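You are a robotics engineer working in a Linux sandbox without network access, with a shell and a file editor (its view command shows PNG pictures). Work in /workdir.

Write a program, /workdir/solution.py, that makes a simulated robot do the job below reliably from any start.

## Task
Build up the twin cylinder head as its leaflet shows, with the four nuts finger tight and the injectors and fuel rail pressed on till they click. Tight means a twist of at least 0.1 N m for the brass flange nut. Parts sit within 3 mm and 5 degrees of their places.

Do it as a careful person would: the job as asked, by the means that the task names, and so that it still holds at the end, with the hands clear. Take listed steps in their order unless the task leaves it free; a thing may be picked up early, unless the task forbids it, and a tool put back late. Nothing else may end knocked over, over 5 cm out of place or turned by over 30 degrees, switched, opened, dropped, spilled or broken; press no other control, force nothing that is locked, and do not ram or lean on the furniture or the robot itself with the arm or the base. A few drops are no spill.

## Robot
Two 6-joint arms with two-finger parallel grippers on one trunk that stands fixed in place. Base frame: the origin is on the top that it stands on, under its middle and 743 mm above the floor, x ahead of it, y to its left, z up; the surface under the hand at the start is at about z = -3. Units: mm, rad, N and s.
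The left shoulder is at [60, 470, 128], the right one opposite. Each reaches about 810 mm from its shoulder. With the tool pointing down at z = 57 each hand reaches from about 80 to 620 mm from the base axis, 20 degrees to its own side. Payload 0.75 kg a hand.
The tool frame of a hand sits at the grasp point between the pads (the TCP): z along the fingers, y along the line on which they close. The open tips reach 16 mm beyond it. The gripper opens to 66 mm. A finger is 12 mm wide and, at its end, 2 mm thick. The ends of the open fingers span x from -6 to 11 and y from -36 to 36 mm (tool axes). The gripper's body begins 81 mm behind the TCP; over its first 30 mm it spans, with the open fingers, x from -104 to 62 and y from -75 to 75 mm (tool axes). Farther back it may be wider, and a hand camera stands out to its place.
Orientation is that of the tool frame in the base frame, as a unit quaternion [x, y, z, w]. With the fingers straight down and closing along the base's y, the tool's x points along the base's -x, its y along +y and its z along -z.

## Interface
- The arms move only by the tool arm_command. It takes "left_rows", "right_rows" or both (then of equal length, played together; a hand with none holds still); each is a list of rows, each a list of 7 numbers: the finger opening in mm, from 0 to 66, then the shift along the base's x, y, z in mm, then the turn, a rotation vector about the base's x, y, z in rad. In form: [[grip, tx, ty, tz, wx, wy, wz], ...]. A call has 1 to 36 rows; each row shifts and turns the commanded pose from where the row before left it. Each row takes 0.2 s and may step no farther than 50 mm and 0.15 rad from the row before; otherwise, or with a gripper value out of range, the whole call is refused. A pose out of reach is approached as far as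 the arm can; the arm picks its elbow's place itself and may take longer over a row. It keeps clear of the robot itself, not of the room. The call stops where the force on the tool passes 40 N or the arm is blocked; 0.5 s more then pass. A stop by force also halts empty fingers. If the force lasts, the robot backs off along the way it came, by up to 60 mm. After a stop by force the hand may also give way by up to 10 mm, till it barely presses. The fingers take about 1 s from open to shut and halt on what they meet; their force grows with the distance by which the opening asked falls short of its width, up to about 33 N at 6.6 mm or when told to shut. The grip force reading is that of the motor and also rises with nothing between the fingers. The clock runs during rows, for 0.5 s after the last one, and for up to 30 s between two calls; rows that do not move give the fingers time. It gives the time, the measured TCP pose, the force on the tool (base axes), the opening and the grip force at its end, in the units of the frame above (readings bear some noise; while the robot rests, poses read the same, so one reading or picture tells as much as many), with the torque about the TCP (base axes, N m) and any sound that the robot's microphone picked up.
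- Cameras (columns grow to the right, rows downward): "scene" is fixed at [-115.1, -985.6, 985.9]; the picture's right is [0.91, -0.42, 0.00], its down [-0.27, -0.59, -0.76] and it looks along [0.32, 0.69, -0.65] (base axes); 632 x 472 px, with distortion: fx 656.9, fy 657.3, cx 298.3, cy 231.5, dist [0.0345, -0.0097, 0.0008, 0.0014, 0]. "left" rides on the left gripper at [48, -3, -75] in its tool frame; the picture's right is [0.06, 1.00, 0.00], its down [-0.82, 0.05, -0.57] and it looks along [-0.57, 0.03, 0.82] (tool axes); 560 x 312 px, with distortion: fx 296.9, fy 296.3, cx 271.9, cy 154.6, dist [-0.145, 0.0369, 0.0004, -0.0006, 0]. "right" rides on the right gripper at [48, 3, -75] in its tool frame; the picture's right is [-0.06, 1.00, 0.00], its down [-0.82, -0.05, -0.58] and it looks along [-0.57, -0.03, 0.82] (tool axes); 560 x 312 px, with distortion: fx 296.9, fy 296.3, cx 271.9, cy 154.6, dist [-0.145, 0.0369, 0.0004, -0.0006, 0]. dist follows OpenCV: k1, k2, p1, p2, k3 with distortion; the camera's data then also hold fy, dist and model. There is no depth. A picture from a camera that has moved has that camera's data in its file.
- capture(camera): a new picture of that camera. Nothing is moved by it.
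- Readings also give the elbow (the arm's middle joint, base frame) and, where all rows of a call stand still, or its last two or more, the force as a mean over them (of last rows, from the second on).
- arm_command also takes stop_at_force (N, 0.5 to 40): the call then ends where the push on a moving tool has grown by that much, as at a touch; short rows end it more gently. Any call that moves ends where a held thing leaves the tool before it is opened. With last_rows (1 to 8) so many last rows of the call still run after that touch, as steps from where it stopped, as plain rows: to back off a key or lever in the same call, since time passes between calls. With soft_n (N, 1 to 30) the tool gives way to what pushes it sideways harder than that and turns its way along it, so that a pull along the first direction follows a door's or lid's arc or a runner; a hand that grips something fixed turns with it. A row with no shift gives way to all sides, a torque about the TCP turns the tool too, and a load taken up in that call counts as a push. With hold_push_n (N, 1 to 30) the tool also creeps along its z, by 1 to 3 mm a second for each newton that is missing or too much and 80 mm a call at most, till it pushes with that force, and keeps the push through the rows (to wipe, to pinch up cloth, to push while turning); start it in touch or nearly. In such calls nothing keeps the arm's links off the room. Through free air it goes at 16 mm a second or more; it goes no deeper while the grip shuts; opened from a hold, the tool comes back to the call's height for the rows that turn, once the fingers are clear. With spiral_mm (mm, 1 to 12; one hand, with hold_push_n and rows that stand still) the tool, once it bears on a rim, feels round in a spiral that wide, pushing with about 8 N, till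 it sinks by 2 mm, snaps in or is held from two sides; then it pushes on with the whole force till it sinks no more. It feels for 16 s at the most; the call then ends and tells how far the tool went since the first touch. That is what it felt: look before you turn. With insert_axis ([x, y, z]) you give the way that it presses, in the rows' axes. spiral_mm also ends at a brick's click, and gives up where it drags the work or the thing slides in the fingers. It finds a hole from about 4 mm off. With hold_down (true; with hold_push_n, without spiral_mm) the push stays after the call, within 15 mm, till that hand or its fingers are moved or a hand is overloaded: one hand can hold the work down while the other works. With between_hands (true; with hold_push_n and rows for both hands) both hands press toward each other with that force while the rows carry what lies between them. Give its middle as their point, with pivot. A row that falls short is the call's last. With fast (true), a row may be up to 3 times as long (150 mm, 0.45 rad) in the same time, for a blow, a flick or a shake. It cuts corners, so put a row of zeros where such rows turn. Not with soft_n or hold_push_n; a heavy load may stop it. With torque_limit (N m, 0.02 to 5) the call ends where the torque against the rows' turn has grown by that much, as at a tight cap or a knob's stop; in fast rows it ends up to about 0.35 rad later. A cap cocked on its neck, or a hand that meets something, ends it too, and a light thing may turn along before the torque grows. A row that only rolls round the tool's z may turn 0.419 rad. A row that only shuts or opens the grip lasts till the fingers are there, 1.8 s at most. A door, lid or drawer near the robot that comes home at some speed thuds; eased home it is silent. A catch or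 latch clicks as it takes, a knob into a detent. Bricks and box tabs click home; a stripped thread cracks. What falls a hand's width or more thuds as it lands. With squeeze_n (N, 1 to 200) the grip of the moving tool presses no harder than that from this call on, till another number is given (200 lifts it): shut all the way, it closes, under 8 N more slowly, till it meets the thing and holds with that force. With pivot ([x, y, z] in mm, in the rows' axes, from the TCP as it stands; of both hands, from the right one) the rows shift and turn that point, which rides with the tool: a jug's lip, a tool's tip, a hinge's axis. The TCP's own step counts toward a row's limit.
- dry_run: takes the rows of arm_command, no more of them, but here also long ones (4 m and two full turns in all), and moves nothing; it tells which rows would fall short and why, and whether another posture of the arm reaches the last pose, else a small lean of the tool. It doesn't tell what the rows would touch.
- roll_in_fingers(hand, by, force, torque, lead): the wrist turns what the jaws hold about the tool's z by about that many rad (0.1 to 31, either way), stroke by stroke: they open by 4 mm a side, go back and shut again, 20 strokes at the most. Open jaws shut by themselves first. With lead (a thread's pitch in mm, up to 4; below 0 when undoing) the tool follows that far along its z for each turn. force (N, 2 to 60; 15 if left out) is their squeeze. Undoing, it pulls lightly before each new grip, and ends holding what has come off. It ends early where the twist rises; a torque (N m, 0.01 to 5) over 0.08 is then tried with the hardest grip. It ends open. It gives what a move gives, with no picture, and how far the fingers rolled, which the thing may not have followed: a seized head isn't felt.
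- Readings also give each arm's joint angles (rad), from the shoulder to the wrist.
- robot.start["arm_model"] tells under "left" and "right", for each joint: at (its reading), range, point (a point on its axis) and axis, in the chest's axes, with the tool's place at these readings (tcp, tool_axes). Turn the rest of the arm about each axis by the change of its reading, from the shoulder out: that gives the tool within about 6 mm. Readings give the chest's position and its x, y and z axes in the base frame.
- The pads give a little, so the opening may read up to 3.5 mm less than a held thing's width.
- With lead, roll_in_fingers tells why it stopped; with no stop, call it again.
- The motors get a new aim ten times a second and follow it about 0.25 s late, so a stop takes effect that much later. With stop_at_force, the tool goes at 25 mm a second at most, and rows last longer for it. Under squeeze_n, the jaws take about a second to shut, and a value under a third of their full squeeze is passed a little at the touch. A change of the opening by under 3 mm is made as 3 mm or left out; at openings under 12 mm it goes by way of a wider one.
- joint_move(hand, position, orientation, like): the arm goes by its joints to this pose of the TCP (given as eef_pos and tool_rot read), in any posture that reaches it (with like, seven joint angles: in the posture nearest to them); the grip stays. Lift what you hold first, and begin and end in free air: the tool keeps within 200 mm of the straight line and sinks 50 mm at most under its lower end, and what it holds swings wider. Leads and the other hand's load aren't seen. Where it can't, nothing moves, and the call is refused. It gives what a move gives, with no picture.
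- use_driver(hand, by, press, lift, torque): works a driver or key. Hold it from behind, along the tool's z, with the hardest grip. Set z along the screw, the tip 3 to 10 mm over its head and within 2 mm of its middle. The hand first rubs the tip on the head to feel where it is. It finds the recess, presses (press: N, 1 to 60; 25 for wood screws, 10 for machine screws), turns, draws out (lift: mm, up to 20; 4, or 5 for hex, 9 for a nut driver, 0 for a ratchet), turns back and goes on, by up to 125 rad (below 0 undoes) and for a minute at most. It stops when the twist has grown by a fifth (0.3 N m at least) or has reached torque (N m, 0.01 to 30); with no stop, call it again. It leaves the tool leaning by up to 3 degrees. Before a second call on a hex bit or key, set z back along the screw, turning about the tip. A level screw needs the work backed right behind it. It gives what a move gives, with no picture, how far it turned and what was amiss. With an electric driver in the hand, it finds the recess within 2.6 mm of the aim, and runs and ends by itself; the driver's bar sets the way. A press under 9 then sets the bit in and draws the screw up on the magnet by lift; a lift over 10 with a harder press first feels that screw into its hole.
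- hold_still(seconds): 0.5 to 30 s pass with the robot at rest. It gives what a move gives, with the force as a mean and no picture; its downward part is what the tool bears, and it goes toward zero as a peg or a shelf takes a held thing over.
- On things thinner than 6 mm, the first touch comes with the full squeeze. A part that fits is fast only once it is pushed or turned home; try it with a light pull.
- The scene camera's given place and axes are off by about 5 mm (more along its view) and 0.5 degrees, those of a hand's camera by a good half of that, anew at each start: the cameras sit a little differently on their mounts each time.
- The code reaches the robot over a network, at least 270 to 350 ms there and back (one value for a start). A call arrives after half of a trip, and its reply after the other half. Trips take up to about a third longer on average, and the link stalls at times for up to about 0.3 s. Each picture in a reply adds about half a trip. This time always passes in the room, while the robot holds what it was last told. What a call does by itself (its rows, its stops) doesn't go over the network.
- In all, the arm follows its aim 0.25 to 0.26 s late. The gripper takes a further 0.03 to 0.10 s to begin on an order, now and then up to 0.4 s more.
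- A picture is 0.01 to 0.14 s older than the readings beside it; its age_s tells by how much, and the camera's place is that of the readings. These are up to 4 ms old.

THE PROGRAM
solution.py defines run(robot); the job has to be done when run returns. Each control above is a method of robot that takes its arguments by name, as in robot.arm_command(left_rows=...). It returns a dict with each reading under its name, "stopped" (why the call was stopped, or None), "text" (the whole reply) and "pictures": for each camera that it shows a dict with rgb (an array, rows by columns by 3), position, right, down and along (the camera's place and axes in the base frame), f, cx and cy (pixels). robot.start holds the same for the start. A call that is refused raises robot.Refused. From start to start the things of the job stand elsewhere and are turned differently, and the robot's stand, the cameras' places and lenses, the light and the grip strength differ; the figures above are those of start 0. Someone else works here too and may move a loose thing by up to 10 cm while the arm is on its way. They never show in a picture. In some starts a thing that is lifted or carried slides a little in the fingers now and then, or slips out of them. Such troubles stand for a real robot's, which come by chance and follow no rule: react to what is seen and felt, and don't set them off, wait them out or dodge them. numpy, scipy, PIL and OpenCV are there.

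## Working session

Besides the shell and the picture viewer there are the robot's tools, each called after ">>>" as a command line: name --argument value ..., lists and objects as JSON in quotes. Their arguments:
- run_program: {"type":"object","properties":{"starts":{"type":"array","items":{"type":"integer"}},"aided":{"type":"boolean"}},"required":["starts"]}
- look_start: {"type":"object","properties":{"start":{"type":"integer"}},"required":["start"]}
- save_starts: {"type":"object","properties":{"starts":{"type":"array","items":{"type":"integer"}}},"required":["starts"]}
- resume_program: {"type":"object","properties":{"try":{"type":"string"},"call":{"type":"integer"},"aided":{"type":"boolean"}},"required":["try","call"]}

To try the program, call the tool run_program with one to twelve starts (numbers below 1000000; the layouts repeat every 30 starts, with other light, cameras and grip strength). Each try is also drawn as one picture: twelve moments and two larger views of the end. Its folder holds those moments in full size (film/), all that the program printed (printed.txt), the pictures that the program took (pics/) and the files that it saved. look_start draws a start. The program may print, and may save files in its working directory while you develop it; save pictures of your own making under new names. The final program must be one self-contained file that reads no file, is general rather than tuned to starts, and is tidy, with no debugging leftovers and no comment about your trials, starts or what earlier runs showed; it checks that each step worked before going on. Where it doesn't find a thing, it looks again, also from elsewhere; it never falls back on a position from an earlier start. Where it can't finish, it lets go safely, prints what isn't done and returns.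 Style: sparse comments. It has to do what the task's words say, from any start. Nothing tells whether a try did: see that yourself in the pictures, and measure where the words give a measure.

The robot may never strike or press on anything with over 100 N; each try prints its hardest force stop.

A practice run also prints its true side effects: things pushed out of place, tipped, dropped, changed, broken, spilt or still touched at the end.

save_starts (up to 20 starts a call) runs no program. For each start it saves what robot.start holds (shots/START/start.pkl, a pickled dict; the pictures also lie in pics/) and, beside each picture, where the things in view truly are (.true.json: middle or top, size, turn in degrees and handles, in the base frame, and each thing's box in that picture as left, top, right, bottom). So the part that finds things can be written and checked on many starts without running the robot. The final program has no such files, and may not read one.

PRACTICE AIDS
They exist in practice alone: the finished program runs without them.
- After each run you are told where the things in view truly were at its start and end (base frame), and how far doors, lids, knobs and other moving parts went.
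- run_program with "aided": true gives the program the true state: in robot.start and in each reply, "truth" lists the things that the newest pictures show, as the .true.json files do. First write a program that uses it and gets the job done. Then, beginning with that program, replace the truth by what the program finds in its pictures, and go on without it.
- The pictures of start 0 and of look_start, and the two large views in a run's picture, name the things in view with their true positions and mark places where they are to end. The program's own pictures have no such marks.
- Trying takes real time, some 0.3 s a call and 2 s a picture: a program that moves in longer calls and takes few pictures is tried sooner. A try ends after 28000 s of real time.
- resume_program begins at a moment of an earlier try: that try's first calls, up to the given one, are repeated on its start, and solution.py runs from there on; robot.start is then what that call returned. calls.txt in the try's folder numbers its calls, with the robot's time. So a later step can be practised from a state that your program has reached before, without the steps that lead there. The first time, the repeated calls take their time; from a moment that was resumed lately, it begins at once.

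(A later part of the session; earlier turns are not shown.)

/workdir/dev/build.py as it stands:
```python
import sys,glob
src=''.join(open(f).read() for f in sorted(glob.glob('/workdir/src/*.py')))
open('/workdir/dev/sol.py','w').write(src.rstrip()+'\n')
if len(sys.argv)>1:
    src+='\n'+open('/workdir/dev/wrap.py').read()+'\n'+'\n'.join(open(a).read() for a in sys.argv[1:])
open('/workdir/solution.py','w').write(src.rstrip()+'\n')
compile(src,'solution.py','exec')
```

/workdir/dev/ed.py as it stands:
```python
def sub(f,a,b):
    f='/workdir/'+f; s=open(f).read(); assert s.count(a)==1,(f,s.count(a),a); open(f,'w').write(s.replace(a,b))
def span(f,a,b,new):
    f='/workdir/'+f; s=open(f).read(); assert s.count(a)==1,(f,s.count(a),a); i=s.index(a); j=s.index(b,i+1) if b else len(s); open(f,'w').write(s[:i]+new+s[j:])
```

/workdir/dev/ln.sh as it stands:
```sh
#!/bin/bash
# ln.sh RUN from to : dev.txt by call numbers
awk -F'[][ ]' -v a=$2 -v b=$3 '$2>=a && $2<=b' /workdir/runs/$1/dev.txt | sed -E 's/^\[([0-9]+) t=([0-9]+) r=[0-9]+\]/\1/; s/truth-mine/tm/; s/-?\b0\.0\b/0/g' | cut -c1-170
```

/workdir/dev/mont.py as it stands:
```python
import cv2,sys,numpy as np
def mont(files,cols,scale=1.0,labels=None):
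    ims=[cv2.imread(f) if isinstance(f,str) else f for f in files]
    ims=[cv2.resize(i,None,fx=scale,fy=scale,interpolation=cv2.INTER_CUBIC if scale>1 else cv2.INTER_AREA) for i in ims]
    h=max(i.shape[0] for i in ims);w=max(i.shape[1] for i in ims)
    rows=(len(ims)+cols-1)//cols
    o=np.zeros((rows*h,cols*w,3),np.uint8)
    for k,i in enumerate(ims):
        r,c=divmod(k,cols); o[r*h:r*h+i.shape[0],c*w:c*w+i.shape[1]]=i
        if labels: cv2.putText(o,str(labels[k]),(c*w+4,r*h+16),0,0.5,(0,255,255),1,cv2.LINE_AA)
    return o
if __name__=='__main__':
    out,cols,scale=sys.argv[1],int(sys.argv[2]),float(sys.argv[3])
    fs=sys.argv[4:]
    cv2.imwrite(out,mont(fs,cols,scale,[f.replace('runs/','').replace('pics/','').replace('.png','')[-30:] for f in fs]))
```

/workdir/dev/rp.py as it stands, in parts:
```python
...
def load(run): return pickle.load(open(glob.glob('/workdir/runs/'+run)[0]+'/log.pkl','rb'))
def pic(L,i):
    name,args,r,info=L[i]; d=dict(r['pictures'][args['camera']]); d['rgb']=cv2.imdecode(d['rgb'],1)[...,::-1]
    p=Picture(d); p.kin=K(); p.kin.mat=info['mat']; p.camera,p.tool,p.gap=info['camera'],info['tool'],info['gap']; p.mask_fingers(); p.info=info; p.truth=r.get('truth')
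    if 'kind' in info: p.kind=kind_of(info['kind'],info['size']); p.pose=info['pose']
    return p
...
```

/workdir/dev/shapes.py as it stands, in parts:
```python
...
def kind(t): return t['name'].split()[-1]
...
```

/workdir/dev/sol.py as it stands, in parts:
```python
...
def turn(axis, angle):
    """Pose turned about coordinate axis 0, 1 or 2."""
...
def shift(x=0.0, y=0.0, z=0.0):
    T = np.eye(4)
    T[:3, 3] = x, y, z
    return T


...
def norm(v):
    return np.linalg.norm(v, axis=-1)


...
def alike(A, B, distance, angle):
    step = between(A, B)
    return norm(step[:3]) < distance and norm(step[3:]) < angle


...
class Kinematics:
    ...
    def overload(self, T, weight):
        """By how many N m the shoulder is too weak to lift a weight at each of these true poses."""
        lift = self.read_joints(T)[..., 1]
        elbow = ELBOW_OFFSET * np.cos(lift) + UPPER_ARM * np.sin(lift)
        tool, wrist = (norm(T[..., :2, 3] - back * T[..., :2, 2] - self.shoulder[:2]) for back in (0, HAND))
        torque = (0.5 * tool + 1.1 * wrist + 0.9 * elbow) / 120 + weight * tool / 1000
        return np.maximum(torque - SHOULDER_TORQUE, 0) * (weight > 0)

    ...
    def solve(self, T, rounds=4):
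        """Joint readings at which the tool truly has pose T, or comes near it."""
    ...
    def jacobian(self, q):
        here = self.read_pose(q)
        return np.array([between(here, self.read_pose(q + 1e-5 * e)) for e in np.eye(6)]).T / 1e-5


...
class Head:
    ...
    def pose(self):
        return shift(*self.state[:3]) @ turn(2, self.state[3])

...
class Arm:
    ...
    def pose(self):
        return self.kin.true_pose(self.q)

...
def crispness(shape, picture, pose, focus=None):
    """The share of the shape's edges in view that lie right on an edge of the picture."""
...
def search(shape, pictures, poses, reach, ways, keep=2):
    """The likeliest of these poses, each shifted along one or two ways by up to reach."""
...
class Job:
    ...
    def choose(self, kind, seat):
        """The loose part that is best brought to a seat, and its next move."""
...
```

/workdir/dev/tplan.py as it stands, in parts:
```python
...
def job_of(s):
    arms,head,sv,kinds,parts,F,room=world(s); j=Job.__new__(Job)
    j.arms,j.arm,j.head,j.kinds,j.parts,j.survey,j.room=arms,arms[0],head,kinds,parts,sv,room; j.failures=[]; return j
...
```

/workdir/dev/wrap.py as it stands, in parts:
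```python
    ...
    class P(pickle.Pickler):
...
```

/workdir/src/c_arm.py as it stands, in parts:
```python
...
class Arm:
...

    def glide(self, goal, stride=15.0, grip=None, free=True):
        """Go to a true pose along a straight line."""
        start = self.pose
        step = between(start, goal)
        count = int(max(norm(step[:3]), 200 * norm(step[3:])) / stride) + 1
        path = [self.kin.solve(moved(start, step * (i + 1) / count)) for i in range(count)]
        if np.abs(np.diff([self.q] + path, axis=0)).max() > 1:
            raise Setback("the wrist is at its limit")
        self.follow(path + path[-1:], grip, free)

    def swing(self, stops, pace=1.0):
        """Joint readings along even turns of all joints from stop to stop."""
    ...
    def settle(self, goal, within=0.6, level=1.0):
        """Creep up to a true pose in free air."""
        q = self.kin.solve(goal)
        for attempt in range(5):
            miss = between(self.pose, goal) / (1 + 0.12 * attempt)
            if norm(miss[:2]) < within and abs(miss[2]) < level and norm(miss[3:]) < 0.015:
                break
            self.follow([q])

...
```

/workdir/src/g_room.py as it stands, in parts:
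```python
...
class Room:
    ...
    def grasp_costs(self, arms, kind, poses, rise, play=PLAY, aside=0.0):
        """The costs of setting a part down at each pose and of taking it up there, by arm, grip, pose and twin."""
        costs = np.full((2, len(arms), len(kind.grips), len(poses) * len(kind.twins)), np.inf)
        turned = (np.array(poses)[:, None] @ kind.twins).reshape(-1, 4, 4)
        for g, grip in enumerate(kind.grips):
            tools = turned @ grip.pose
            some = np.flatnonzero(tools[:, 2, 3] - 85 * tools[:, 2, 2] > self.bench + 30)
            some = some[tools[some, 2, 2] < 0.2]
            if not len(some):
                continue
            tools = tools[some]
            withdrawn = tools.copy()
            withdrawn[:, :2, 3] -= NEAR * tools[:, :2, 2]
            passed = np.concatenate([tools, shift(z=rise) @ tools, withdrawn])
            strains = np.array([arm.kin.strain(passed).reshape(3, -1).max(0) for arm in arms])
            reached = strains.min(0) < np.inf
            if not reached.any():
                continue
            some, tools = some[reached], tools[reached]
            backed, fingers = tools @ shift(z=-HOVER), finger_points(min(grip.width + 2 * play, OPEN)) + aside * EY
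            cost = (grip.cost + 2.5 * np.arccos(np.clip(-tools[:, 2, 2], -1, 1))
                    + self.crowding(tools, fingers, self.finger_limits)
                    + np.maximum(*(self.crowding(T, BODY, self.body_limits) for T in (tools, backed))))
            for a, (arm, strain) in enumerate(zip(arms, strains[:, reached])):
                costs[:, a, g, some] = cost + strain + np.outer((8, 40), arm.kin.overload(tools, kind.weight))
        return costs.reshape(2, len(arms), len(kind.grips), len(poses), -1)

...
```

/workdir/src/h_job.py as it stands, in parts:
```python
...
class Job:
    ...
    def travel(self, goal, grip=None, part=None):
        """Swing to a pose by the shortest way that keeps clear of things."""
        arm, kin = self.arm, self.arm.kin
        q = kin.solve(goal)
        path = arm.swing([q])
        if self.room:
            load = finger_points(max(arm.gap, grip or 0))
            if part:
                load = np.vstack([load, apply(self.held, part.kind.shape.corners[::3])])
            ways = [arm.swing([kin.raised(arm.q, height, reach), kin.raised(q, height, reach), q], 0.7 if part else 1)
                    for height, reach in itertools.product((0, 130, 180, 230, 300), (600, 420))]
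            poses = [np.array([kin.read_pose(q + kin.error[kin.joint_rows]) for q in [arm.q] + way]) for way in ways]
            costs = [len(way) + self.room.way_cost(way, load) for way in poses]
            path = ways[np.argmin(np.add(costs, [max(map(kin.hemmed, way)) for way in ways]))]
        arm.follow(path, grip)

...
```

View /workdir/v/a.jpg

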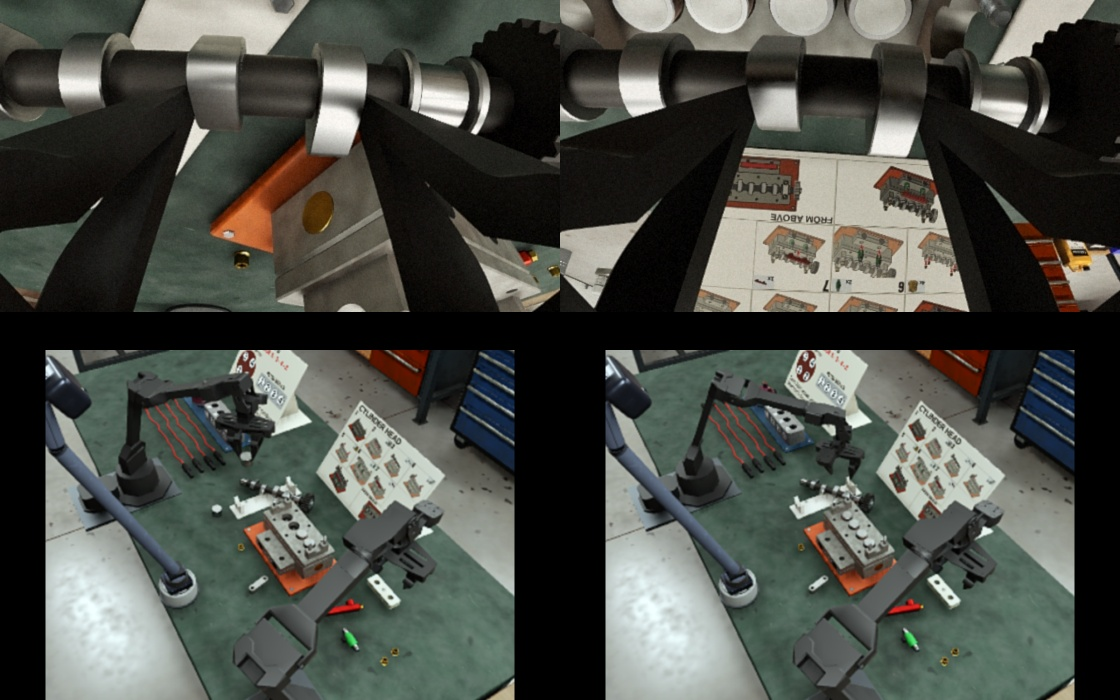

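```bash
cd /workdir; cat dev/jl.py; python3 - <<'EOF'
import sys; sys.path.insert(0,'/workdir/dev')
from rp import *
L=load('039_start142')
np.set_printoptions(precision=3)
for i in 206,208,209,210,212: print(i,np.array(L[i][1]['left_rows'])[:,1:]); 
print(L[210][2]['text'][:300]); 
for i in 206,208,209,210,211,212,213,214,215,216,217,218,219: r=L[i][2]; print(i,r['left_eef_pos'],r['left_force'],r['left_moment'],r['left_joint angles'],[(t['centre'],t['tilt'],t['yaw']) for t in r['truth'] if t['name']=='camshaft'])
EOF
```

```text
# joint log: jl.py RUN hand from to [truth name]
import sys; sys.path.insert(0,'/workdir/dev')
from rp import *
run,h,a,b=sys.argv[1:5]; L=load(run); CK=pickle.load(open(glob.glob('/workdir/runs/'+run)[0]+'/ckpt.pkl','rb'))
kin=Kinematics(h,next(e for e in L if e)[2]['chest position'],np.eye(4))
I=lambda v:' '.join(str(int(round(x))) for x in v)
for i in range(int(a),min(int(b),len(L))):
    r=L[i][2]
    if h+'_rows' not in L[i][1]: continue
    q=np.delete(r[h+'_joint angles'],2); rows=np.array(L[i][1][h+'_rows']); T=kin.read_pose(q)
    tr=sorted([t for t in r.get('truth') or [] if len(sys.argv)>5 and sys.argv[5] in t['name']],key=lambda t:norm(t['centre']-T[:3,3]))[:1]
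    print(i,f"t{r['t']:.1f} n{len(rows)} g{rows[0,0]:.0f}/{r[h+'_finger_gap']} d[{I(rows[:,1:4].sum(0))}] p[{I(T[:3,3])}] q[{I(1e3*q)}] lag[{I(1e3*(q-CK[i]['arms'][h=='right']['aim'])) if i in CK else ''}] F[{I(r[h+'_force'])}]",(r['stopped'] or '')[8:17],*[f"tr[{I(t['centre'])}] {t['tilt']} {t['yaw']:.0f}" for t in tr])
206 [[  3.479  -7.351 -26.278  -0.002   0.003  -0.001]
 [  1.551  -2.885 -13.304  -0.      0.     -0.   ]
 [  0.      0.      0.      0.      0.      0.   ]]
208 [[-1.718  3.845 30.238 -0.047 -0.029 -0.   ]
 [ 0.326  0.042 -7.451 -0.    -0.001  0.003]
 [ 0.334  0.053 -7.446  0.    -0.001  0.003]
 [ 0.34   0.062 -7.442  0.    -0.001  0.003]
 [ 0.     0.     0.     0.     0.     0.   ]]
209 [[-0.121  0.392 17.311 -0.026 -0.016  0.003]]
210 [[-2.614  2.716  6.207 -0.003 -0.004 -0.008]]
212 [[  0.643  -1.094 -12.979   0.023   0.013  -0.   ]
 [ -0.094   0.238   6.264   0.     -0.     -0.001]
 [ -0.109   0.233   6.257   0.     -0.     -0.002]
 [ -0.126   0.228   6.25    0.     -0.     -0.002]
 [ -1.028  -0.322   6.061  -0.003   0.004  -0.002]
 [  0.      0.      0.      0.      0.      0.   ]]
t: 442.2
left_eef_pos: [363.9, 12.2, 143.6]
left_tool_rot: [-0.001, 0.995, 0.003, 0.1]
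left_force: [0.7, 0.2, -6.8]
left_moment: [-0.07, -0.03, -0.05]
left_finger_gap: 53.6
left_grasp_force: 33.4
left_joint angles: [1.049, 0.653, 0.0, 0.887, -0.176, 1.506, 1.054]
left_elbow: [175.0, 270.9, 329.9]
ri
206 [364.4, 11.6, 179.2] [0.6, -0.9, -5.0] [0.07, 0.18, 0.03] [1.047, 0.651, 0.0, 0.773, -0.171, 1.599, 1.026] [([368.0, -16.0, 153.0], 2, -91.0)]
208 [364.4, 13.4, 140.7] [9.2, -16.1, -5.8] [0.01, 0.14, 0.03] [1.045, 0.653, 0.0, 0.895, -0.175, 1.501, 1.051] [([368.0, -14.0, 114.0], 3, -91.0)]
209 [364.8, 13.1, 143.4] [4.3, -7.2, -11.9] [-0.14, 0.05, 0.0] [1.045, 0.653, 0.0, 0.888, -0.175, 1.506, 1.056] [([369.0, -14.0, 117.0], 3, -91.0)]
210 [363.9, 12.2, 143.6] [0.7, 0.2, -6.8] [-0.07, -0.03, -0.05] [1.049, 0.653, 0.0, 0.887, -0.176, 1.506, 1.054] [([368.0, -15.0, 117.0], 3, -91.0)]
211 [363.2, 12.2, 143.4] [0.3, 0.0, -7.3] [-0.09, 0.09, 0.01] [1.049, 0.653, 0.0, 0.887, -0.173, 1.508, 1.054] [([367.0, -15.0, 117.0], 3, -91.0)]
212 [362.4, 13.3, 161.1] [-5.9, 8.4, -11.1] [-0.1, -0.07, -0.03] [1.047, 0.665, 0.0, 0.805, -0.169, 1.588, 1.033] [([366.0, -14.0, 135.0], 4, -91.0)]
213 [353.7, 30.3, 188.5] [-1.5, 1.7, -7.2] [-0.08, 0.03, -0.02] [1.04, 0.665, 0.0, 0.712, -0.159, 1.754, 0.956] [([356.0, 6.0, 160.0], 9, -93.0)]
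214 [353.0, 30.4, 190.4] [-5.1, 8.1, -11.2] [-0.16, -0.02, -0.03] [1.042, 0.665, 0.0, 0.703, -0.157, 1.763, 0.96] [([355.0, 6.0, 162.0], 9, -93.0)]
215 [352.1, 30.3, 211.1] [-5.4, 10.2, -11.6] [-0.16, -0.02, -0.05] [1.042, 0.717, 0.0, 0.536, -0.159, 1.887, 0.944] [([354.0, 6.0, 182.0], 9, -92.0)]
216 [346.7, 39.8, 175.2] [-5.3, 8.7, -8.0] [-0.06, -0.01, -0.02] [1.045, 0.675, 0.0, 0.738, -0.164, 1.798, 0.955] [([349.0, 18.0, 145.0], 12, -93.0)]
217 [347.9, 38.3, 176.8] [-5.3, 7.6, -10.5] [-0.17, -0.03, 0.01] [1.044, 0.686, 0.0, 0.714, -0.166, 1.81, 0.951] [([350.0, 16.0, 147.0], 12, -93.0)]
218 [349.1, 36.7, 196.2] [-5.9, 9.6, -12.1] [-0.18, 0.03, -0.04] [1.044, 0.749, 0.0, 0.534, -0.169, 1.932, 0.923] [([351.0, 14.0, 166.0], 13, -93.0)]
219 [327.0, 70.1, 164.0] [-4.0, 6.6, -2.8] [-0.04, -0.04, 0.03] [1.047, 0.562, 0.0, 0.979, -0.161, 1.752, 0.956] [([321.0, 79.0, 98.0], 54, -129.0)]
```

```bash
cd /workdir/dev; python3 tplan.py 'range(30)' cam | grep -v "T11.0/11.0) [0-9]*s"
```

```text
0 cam L7(g34 T11.0/11.6) 0s
5 cam L18(g45 T11.3/11.5) 0s
6 cam L9(g31 T11.0/11.7) 0s
20 cam L4(g33 T11.0/11.1) 0s
22 cam L16(g41 T11.0/11.0 to 150,63)L6(g31 T11.0/11.5) 2s
```

```bash
cd /workdir; dev/ln.sh 039_start156 243 262;  dev/ln.sh 036_start126 270 300 | grep -A12 "install cam"; python3 dev/jl.py 036_start126 left 280 296 camshaft | cut -c1-170;  python3 dev/jl.py 039_start140 left 221 226 camshaft | cut -c1-170; python3 dev/jl.py 039_start140 left 254 268 camshaft | cut -c1-170
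```

```text
244  feel 0.57 gap 0.3 [-1.5 -0.2 0][-0.4 -1.6 -0.3] at [-174.5 57.7 -29.4] tm [2.9 5.8 1.2] tilt 13 yaw -132.0
246  feel 0.53 gap 0.3 [-1.5 -0.2 0][-0.4 -1.6 -0.3] at [-0.5 -2.7 69.8] tm [-1.2 9.1 0.2] tilt 1 yaw -96.0
254  feel 0.50 gap 0.3 [-1.5 -0.2 0][-0.4 -1.6 -0.3] at [-0.7 -1.2 29.2] tm [-1.3 8.5 0.5] tilt 1 yaw -96.0
254  sink True [-0.6 -1.0 28.2] 
255   press [0 0 -8.0] [-16.5 39.3 48.1] gap 52.8
262  misfit 0.43 [0 -1.1 -1.2] [-0.3 0.3 -0.1] tm [-1.1 8.5 1.2] tilt 0 yaw -96.0
262 DONE camshaft
262 == install cap [0 94.0 28.7]
262 plan right cost 6 grip 12 from [234.2 -278.7 0.5] (6.0, 0, 0) SEAT
282 == install camshaft [0 0 28.7]
282 plan left cost 9 grip 3 from [191.1 26.6 14.0] (6.0, 0) SEAT
285  spot 0.48 [-0.4 0.2 0.2] z -0.5 tm [3.3 6.2 0.9] tilt 13 yaw -132.0
285 plan left cost 9 grip 3 from [190.7 26.8 14.1] (6.0, 0) SEAT
287  spot 0.49 [0.2 0.1 0.2] z -0.4 tm [3.2 6.1 0.7] tilt 13 yaw -132.0
289  spot 0.53 [-0.1 -0.2 -0.3] z -0.9 tm [3.3 6.3 1.0] tilt 13 yaw -132.0
294  grasp 0.54 gap 0.2 [-1.0 -0.2 0.3][-0.3 -2.0 -0.2] at [-173.4 58.3 -58.8] tm [3.6 6.3 0.8] tilt 15 yaw -133.0
296  feel 0.59 gap 0.2 [-1.0 -0.2 0.3][-0.3 -2.0 -0.2] at [-173.4 57.3 -30.4] tm [2.8 6.3 0.9] tilt 15 yaw -132.0
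298  feel 0.55 gap 0.2 [-1.0 -0.2 0.3][-0.3 -2.0 -0.2] at [-0.1 -0.9 84.9] tm [-1.1 8.2 0.6] tilt 1 yaw -96.0
284 t593.4 n32 g66/66.0 d[-152 -333 -252] p[173 82 82] q[1508 77 2114 -750 710 -1817] lag[0 -15 -8 1 5 7] F[0 -1 2]  tr[194 33 15] 13 -132
286 t596.2 n5 g66/66.0 d[11 -14 14] p[182 72 92] q[1401 141 1904 -346 890 -2276] lag[2 -16 6 0 0 -2] F[-2 5 -1]  tr[194 33 15] 13 -132
288 t598.9 n5 g64/66.0 d[12 -9 -30] p[195 63 62] q[1367 222 1902 -351 808 -2276] lag[0 -16 7 2 1 -3] F[-2 5 0]  tr[194 33 15] 13 -132
290 t600.7 n1 g64/66.0 d[-3 3 8] p[193 64 62] q[1374 218 1911 -363 801 -2255] lag[-1 15 -7 2 3 -1] F[2 -5 0]  tr[194 33 15] 13 -132
291 t602.6 n5 g64/66.0 d[7 -1 -31] p[200 61 43] q[1358 264 1915 -379 750 -2248] lag[-1 -15 -5 1 -2 -4] F[-1 0 2]  tr[194 33 15] 13 -132
292 t604.3 n4 g64/66.0 d[3 -6 0] p[201 59 42] q[1358 272 1909 -387 749 -2243] lag[2 -19 4 -2 8 -2] F[-1 5 4]  tr[193 33 15] 13 -132
293 t606.2 n1 g0/52.7 d[0 0 0] p[202 58 41] q[1356 274 1909 -389 744 -2244] lag[0 -17 4 -4 3 -3] F[-1 4 8]  tr[195 33 15] 15 -133
295 t609.1 n6 g0/52.7 d[1 -5 57] p[202 58 70] q[1354 225 1868 -347 831 -2292] lag[-2 24 5 1 -2 3] F[0 1 -10]  tr[194 32 44] 15 -132
221 t447.0 n4 g64/65.9 d[3 -4 -9] p[359 225 51] q[440 124 2180 827 695 1508] lag[-4 -18 6 -8 8 8] F[-5 5 3]  tr[341 205 31] 0 -175
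222 t449.0 n1 g0/52.8 d[0 0 0] p[359 224 51] q[442 124 2180 831 695 1503] lag[-2 -18 6 -4 8 3] F[-12 9 14]  tr[341 205 31] 1 -175
224 t452.0 n6 g0/0.0 d[2 -2 51] p[360 220 87] q[449 47 2136 756 766 1602] lag[0 -10 -4 1 0 0] F[1 0 1] in row 6  tr[341 204 32] 1 -175
225 t453.1 n1 g0/0.0 d[2 -1 5] p[361 220 87] q[449 47 2136 756 764 1602] lag[0 12 8 0 -2 0] F[1 0 -1]  tr[341 204 32] 1 -175
254 t495.3 n1 g0/52.8 d[0 0 0] p[357 221 50] q[464 119 2180 798 674 1574] lag[0 -14 -5 1 5 -7] F[0 4 7]  tr[340 201 32] 2 -173
256 t498.1 n6 g0/52.8 d[6 -4 54] p[357 221 78] q[468 59 2140 702 750 1691] lag[4 20 7 0 -3 0] F[0 -1 -12]  tr[339 202 58] 2 -173
258 t507.1 n36 g0/52.8 d[-23 -69 121] p[339 150 211] q[873 58 1578 -44 1264 -35] lag[409 19 -555 -746 511 -1726] F[-4 5 -9]  tr[358 166 184] 45 37
259 t513.9 n30 g0/52.8 d[-11 -147 -40] p[327 4 165] q[1232 452 1246 -541 1229 -1838] lag[-1 -26 6 1 4 -1] F[-1 4 -7]  tr[346 -13 144] 1 -94
261 t516.6 n5 g0/52.8 d[2 4 -27] p[328 5 144] q[1229 463 1300 -553 1173 -1810] lag[2 -25 -8 1 4 -2] F[-1 0 -5]  tr[348 -11 123] 1 -94
262 t517.6 n1 g0/52.8 d[1 0 -1] p[328 5 144] q[1229 463 1300 -553 1173 -1810] lag[2 -25 -9 2 5 -3] F[0 0 -5]  tr[348 -11 123] 1 -94
263 t518.6 n1 g0/52.8 d[1 0 -1] p[329 5 143] q[1227 463 1302 -553 1169 -1810] lag[2 -25 -8 2 4 -3] F[0 -1 -4]  tr[349 -12 122] 1 -94
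264 t520.6 n6 g0/52.8 d[0 0 -11] p[329 6 133] q[1225 469 1328 -557 1141 -1791] lag[0 -27 -6 5 1 -3] F[1 -2 -4]  tr[348 -11 111] 1 -94
265 t522.5 n5 g0/52.8 d[-1 0 -7] p[329 6 125] q[1225 473 1349 -562 1117 -1772] lag[0 -28 0 1 -4 6] F[1 -2 -5]  tr[348 -11 103] 1 -94
266 t524.1 n4 g0/52.8 d[0 0 -6] p[329 6 123] q[1227 473 1358 -571 1108 -1759] lag[2 -30 -7 -4 5 4] F[-3 1 1]  tr[348 -11 101] 2 -93
```

```bash
cd /workdir; sed -i 's/np.outer((8, 40), arm.kin.overload/np.outer((20, 40), arm.kin.overload/' src/g_room.py; python3 dev/build.py dev/full.py; cd dev; python3 - <<'EOF'
from tplan import *
for s in 0,5,6,20,22:
    j=job_of(s); k=j.kinds[1]; p=next(p for p in j.parts if p.kind is k); G=j.head.pose@k.seats[0]; o=[]
    for t in j.parts:
        if t.kind is j.kinds[0]: t.pose=j.head.pose@t.kind.seats[0]
    for it in range(5):
        p,m=j.choose(k,G); kin=m.arm.kin; T=m.target@m.grip.pose; a=lambda T:round(np.degrees(np.arccos(-(T@m.grip.pose)[2,2])))
        o.append(f'{m.arm.hand[0]}{m.cost:.0f} w{m.grip.width:.0f} tilt {a(m.source)},{a(m.target)} ov {kin.overload(m.source@m.grip.pose,k.weight):.1f},{kin.overload(T,k.weight):.1f}'); p.pose=m.target
        if m.seats: break
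    print(s,round(k.size,2),*o,[round(1e3*kin.solve(shift(z=z)@T)[1]) for z in (80,42,22,10,0)],kin.solve(T))
EOF
```

```text
0 0.95 l11 w49 tilt 45,43 ov 0.0,0.3 [537, 550, 563, 573, 582] [ 1.24  0.58  1.25 -0.74  1.2   1.56]
5 1.07 l21 w55 tilt 19,18 ov 0.3,0.0 l0 w55 tilt 4,0 ov 0.0,0.0 [449, 435, 436, 439, 442] [ 0.97  0.44  1.26 -0.03  1.43  0.88]
6 1.01 l17 w52 tilt 45,43 ov 0.0,0.7 [485, 503, 518, 529, 540] [ 1.27  0.54  1.32 -0.76  1.11 -1.64]
20 1.01 l4 w52 tilt 43,43 ov 0.0,0.0 [407, 429, 447, 459, 470] [ 1.29  0.47  1.44 -0.82  1.07  1.59]
22 1.03 l21 w53 tilt 5,40 ov 0.0,0.0 l12 w53 tilt 5,43 ov 0.0,0.5 [439, 458, 473, 484, 495] [ 1.22  0.49  1.38 -0.72  1.13 -1.61]
```

```bash
cd /workdir; python3 - <<'EOF'
import sys; sys.path.insert(0,'/workdir/dev')
from ed import *
sub('src/c_arm.py','''    def glide(self, goal''','''    def solve(self, goal):
        """Joint readings for a true pose; where the shoulder is too weak to rise, the tool tilts a little instead."""
        q = self.kin.solve(goal)
        if q[1] < self.q[1] and self.kin.overload(goal, self.payload) > 0.35:
            slope = self.kin.jacobian(q) * np.repeat([1, 20], 3)[:, None]
            others = np.linalg.lstsq(np.delete(slope, 1, 1), -slope[:, 1], rcond=None)[0]
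            q += np.insert(others, 1, 1) * min(self.q[1] - q[1], 0.06)
        return q

    def glide(self, goal''')
sub('src/c_arm.py','path = [self.kin.solve(moved','path = [self.solve(moved')
sub('src/c_arm.py','''        q = self.kin.solve(goal)
        for attempt''','''        q = self.solve(goal)
        for attempt''')
sub('src/h_job.py','''        q = kin.solve(goal)
        path = arm.swing([q])''','''        q = arm.solve(goal) if alike(arm.pose, goal, 50, 0.5) else kin.solve(goal)
        path = arm.swing([q])''')
EOF
python3 dev/build.py dev/full.py; dev/ln.sh 039_start147 786 848 | grep -v "  press"; grep -h -B1 "DONE injector" runs/03[3569]*/dev.txt | grep misfit | wc -l; python3 - <<'EOF'
import glob,re
o=[]
for f in sorted(glob.glob('/workdir/runs/03[369]*/dev.txt')):
    kind=None
    for l in open(f):
        m=re.search(r'HEAD \[(.*?)\]',l)
        if m: hy=float(m.group(1).split()[3])
        m=re.search(r'== install ([a-z ]+) \[',l)
        if m: kind=m.group(1)
        m=re.search(r'^\[(\d+).*misfit (\S+) \[.*?\] \[(.*?)\].*tilt (\d+) yaw (\S+)',l)
        if m and kind=='camshaft': cy=float(m.group(5))
        if m and kind=='injector': o.append(f"{f[24:27]}:{m.group(1)} {float(m.group(3).split()[2]):.0f}/{float(m.group(5))-cy:.0f}")
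print(' | '.join(o))
EOF
```

```text
788  grasp 0.38 gap -1.3 [0.2 0.1 0.4][0.4 0 0] at [-75.7 -40.0 -50.0] tm [7.9 2.2 0] tilt 1 yaw 160.0
792  feel 0.58 gap -1.3 [0.2 0.1 0.4][0.4 0 0] at [-72.8 -40.3 -9.0] tm [6.3 2.9 -0.7] tilt 1 yaw -89.0
801  feel 0.54 gap -1.3 [0.2 0.1 0.4][0.4 0 0] at [-74.5 -40.6 -48.8] tm [6.0 3.4 -0.2] tilt 0 yaw -89.0
801  sink True [-74.9 -40.1 -49.0] 
805   ! {'heard': 'snap'}
812  misfit 0.53 [0 -0.7 1.5] [0.3 0.2 10.0] tm [6.4 3.5 -0.9] tilt 0 yaw -89.0
812 SETBACK in inspect : it doesn't sit right
816 plan right cost 5 grip 0 from [253.6 -176.5 58.9] (6.0, 0, 0) SEAT
818  spot 0.60 [0.2 0.2 -0.8] z 28.7 tm [6.2 3.3 -0.1] tilt 0 yaw -89.0
818 plan right cost 4 grip 2 from [253.8 -176.3 58.1] (6.0, 0, 0) SEAT
820  spot 0.61 [-0.3 0.1 -0.3] z 28.3 tm [6.5 3.3 0.2] tilt 0 yaw -89.0
822  spot 0.56 [-0.3 -0.3 -0.5] z 27.8 tm [6.8 3.6 0.7] tilt 0 yaw -89.0
828  grasp 0.47 gap -1.3 [-0.5 0.1 -0.6][0.1 0 0] at [-75.3 -41.3 -52.0] tm [6.6 4.0 0.9] tilt 0 yaw -89.0
829   ! {'heard': 'pop'}
831  feel 0.52 gap -1.3 [-0.5 0.1 -0.6][0.1 0 0] at [-75.9 -40.7 -10.3] tm [6.3 3.5 0.6] tilt 0 yaw -89.0
838  feel 0.48 gap -1.3 [-0.5 0.1 -0.6][0.1 0 0] at [-75.6 -41.0 -49.4] tm [7.0 3.6 0.5] tilt 0 yaw -90.0
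838  sink True [-75.7 -40.7 -49.8] 
841   ! {'heard': 'snap'}
848  misfit 0.55 [-0.1 -0.1 1.6] [0.1 0.1 0.5] tm [6.6 2.9 -0.9] tilt 0 yaw -90.0
848 DONE injector
848 == install fuel rail [-75.0 0 22.5]
848 plan right cost 6 grip 67 from [477.0 -195.3 7.8] (6.0, 0, 0) SEAT
41
28/:787 0/-2 | 33/:713 0/0 | 33/:768 0/-2 | 37/:762 2/-1 | 37/:830 -1/0 | 46/:751 0/-1 | 27/:696 0/3 | 27/:750 -1/0 | 29/:791 1/0 | 29/:845 -2/-2 | 30/:774 0/-1 | 30/:825 1/-2 | 31/:671 0/-1 | 31/:725 0/2 | 32/:810 -0/-1 | 34/:786 -0/-1 | 34/:838 2/0 | 35/:762 8/2 | 35/:798 1/-1 | 35/:862 1/-2 | 36/:710 0/-2 | 36/:762 -0/0 | 40/:709 2/2 | 40/:766 0/0 | 41/:746 1/2 | 41/:817 1/1 | 43/:717 -0/0 | 43/:776 -0/-1 | 45/:773 -0/-2 | 45/:837 1/2 | 47/:725 2/4 | 47/:736 1/4 | 47/:812 10/-1 | 47/:848 0/-2 | 48/:699 -0/1 | 48/:710 0/1 | 48/:780 1/-1 | 49/:807 0/-2 | 49/:863 1/2 | 62/:822 1/2 | 62/:878 0/-2
```

```bash
cd /workdir; cat > dev/tiyaw.py <<'EOF'
import sys,os; sys.path.insert(0,'/workdir/dev')
from rp import *
def cases(pat):
    out=[]; os.makedirs('/workdir/cache/injs',exist_ok=True)
    for run in sorted(glob.glob('/workdir/runs/'+pat+'*/log.pkl')):
        r=run.split('/')[-2]; f=f'/workdir/cache/injs/{r}.pkl'
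        if not os.path.exists(f):
            L=load(r); S=[]; hy=[e[3]['state'][3] for e in L if e and e[3].get('tag')=='explored']
            for i,e in enumerate(L):
                if hy and e and e[3].get('kind')=='Injector' and e[3]['pose'][2,2]>.95:
                    tr=e[2].get('truth') or []; ys=[(t['yaw']+45)%90-45 for t in tr if 'cam' in t['name'] and t['centre'][2]>70]
                    S.append((r,i,[e]+([next(x for x in L[i-1::-1] if x[0]=='capture')] if e[3]['tag']=='misfit' else []),hy[0],ys))
            pickle.dump(S,open(f,'wb'))
        S=pickle.load(open(f,'rb')); ys=sum([s[4] for s in S],[])
        out+=[(*s[:3],np.mean(ys)-np.degrees(s[3])) for s in S if ys]
    return out
yaws=np.linspace(-.25,.25,26)
if __name__=='__main__':
  R=[]
  for r,i,es,dy in cases('03[369]'):
    ps=[pic({i:e},i) for e in es]; p=ps[0]; k=p.kind
    t=min([t for t in p.truth if 'inj' in t['name']],key=lambda t:norm(t['centre']-p.pose[:3,3]))
    e0=(np.degrees(np.arctan2(p.pose[1,0],p.pose[0,0]))+dy-t['yaw']+90+180)%360-180
    if abs(e0)>15: continue
    c=sum(np.array([crispness(k.shape,q,p.pose@turn(2,y),lambda P:P[:,0]>11.5*k.size) for y in yaws]) for q in ps)
    R.append((r,i,p.info['tag'],e0,c))
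  pickle.dump(R,open('/tmp/iy.pkl','wb'))
  for tag in 'spot','grasp','feel','misfit':
    S=[x for x in R if x[2]==tag]; e0=np.array([x[3] for x in S])
    print(tag,len(S),f'now {e0.mean():.1f} {e0.std():.1f} {abs(e0).max():.1f}',end=' | ')
    for a,b in (20,0),(40,30),(20,100):
        e=e0+np.degrees([np.average(yaws,weights=np.exp(a*x[4]-b*yaws**2)) for x in S]); print(a,b,f'{e.mean():.1f} {e.std():.1f} {abs(e).max():.1f}',end=' | ')
    print()
EOF
python3 dev/tiyaw.py
```

```text
spot 93 now 0.2 2.7 6.0 | 20 0 -0.7 1.3 3.5 | 40 30 -1.0 1.5 3.9 | 20 100 -0.5 1.5 3.3 | 
grasp 39 now 0.6 1.8 3.2 | 20 0 0.8 1.7 3.3 | 40 30 1.0 1.9 4.2 | 20 100 0.9 1.5 2.6 | 
feel 161 now 4.4 4.7 11.4 | 20 0 1.6 4.2 19.5 | 40 30 1.7 4.4 21.0 | 20 100 2.5 3.7 16.2 | 
misfit 41 now 0.9 2.4 11.3 | 20 0 0.3 1.2 2.6 | 40 30 0.4 1.5 3.1 | 20 100 0.5 1.2 3.4 | 
```

```bash
cd /workdir && wc -l src/*.py && ls dev runs
```

```text
   233 src/a_geom.py
   339 src/b_pic.py
   182 src/c_arm.py
   193 src/d_shape.py
   236 src/e_parts.py
   177 src/f_find.py
   196 src/g_room.py
   562 src/h_job.py
  2118 total
dev:
__pycache__
base.py
build.py
cache.py
cal1.py
cal2.py
closeups.py
crop.py
e1.py
e2.py
e3.py
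e4.py
e5.py
e6.py
e7.py
e8.py
e9.py
ed.py
fit2.py
fitshape.py
fric.py
full.py
heads.py
ikfit.py
jl.py
lag.py
lagj.py
lg.sh
ln.sh
mont.py
off.py
only.py
pay.py
pivot.py
rp.py
setup1.py
sh.py
shapes.py
show.py
slips.py
sm.py
sol.py
sv.py
tcock.py
tfeel.py
tfind.py
theld.py
tinj.py
tiyaw.py
tlook.py
tmis.py
tplan.py
tprobe.py
troll.py
troll2.py
truth.py
twhy.py
vcam.py
vfind.py
why.py
wrap.py
xp.py

runs:
002_start1
004_start25
006_start12
006_start20
006_start42
007_start12
008_start12
008_start72
013_start2
013_start3
014_start0
014_start1
014_start10
014_start11
014_start12
014_start13
014_start4
014_start5
014_start6
014_start7
014_start8
014_start9
015_start14
015_start15
015_start16
015_start17
015_start18
015_start19
015_start20
015_start21
016_start22
016_start23
016_start24
016_start25
016_start26
016_start27
016_start28
016_start29
017_start12
017_start19
018_start1
018_start17
018_start19
018_start23
019_start12
019_start2
019_start29
019_start5
020_start1
020_start12
020_start17
020_start2
020_start29
020_start5
021_start12
021_start17
022_start17
023_start17
024_start12
025_start35
025_start43
025_start52
025_start59
026_start33
026_start35
026_start52
026_start53
027_start52
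028_start31
028_start34
028_start37
028_start65
028_start73
028_start82
029_start52
029_start61
029_start65
029_start67
030_start121
030_start125
031_start121
032_start120
032_start123
032_start124
032_start125
033_start128
033_start133
033_start137
033_start146
035_start128
035_start146
036_start126
036_start127
036_start129
036_start130
036_start131
036_start132
036_start134
036_start135
036_start136
036_start138
037_start126
038_start126
039_start139
039_start140
039_start141
039_start142
039_start143
039_start144
039_start145
039_start147
039_start148
039_start149
039_start156
039_start162
```

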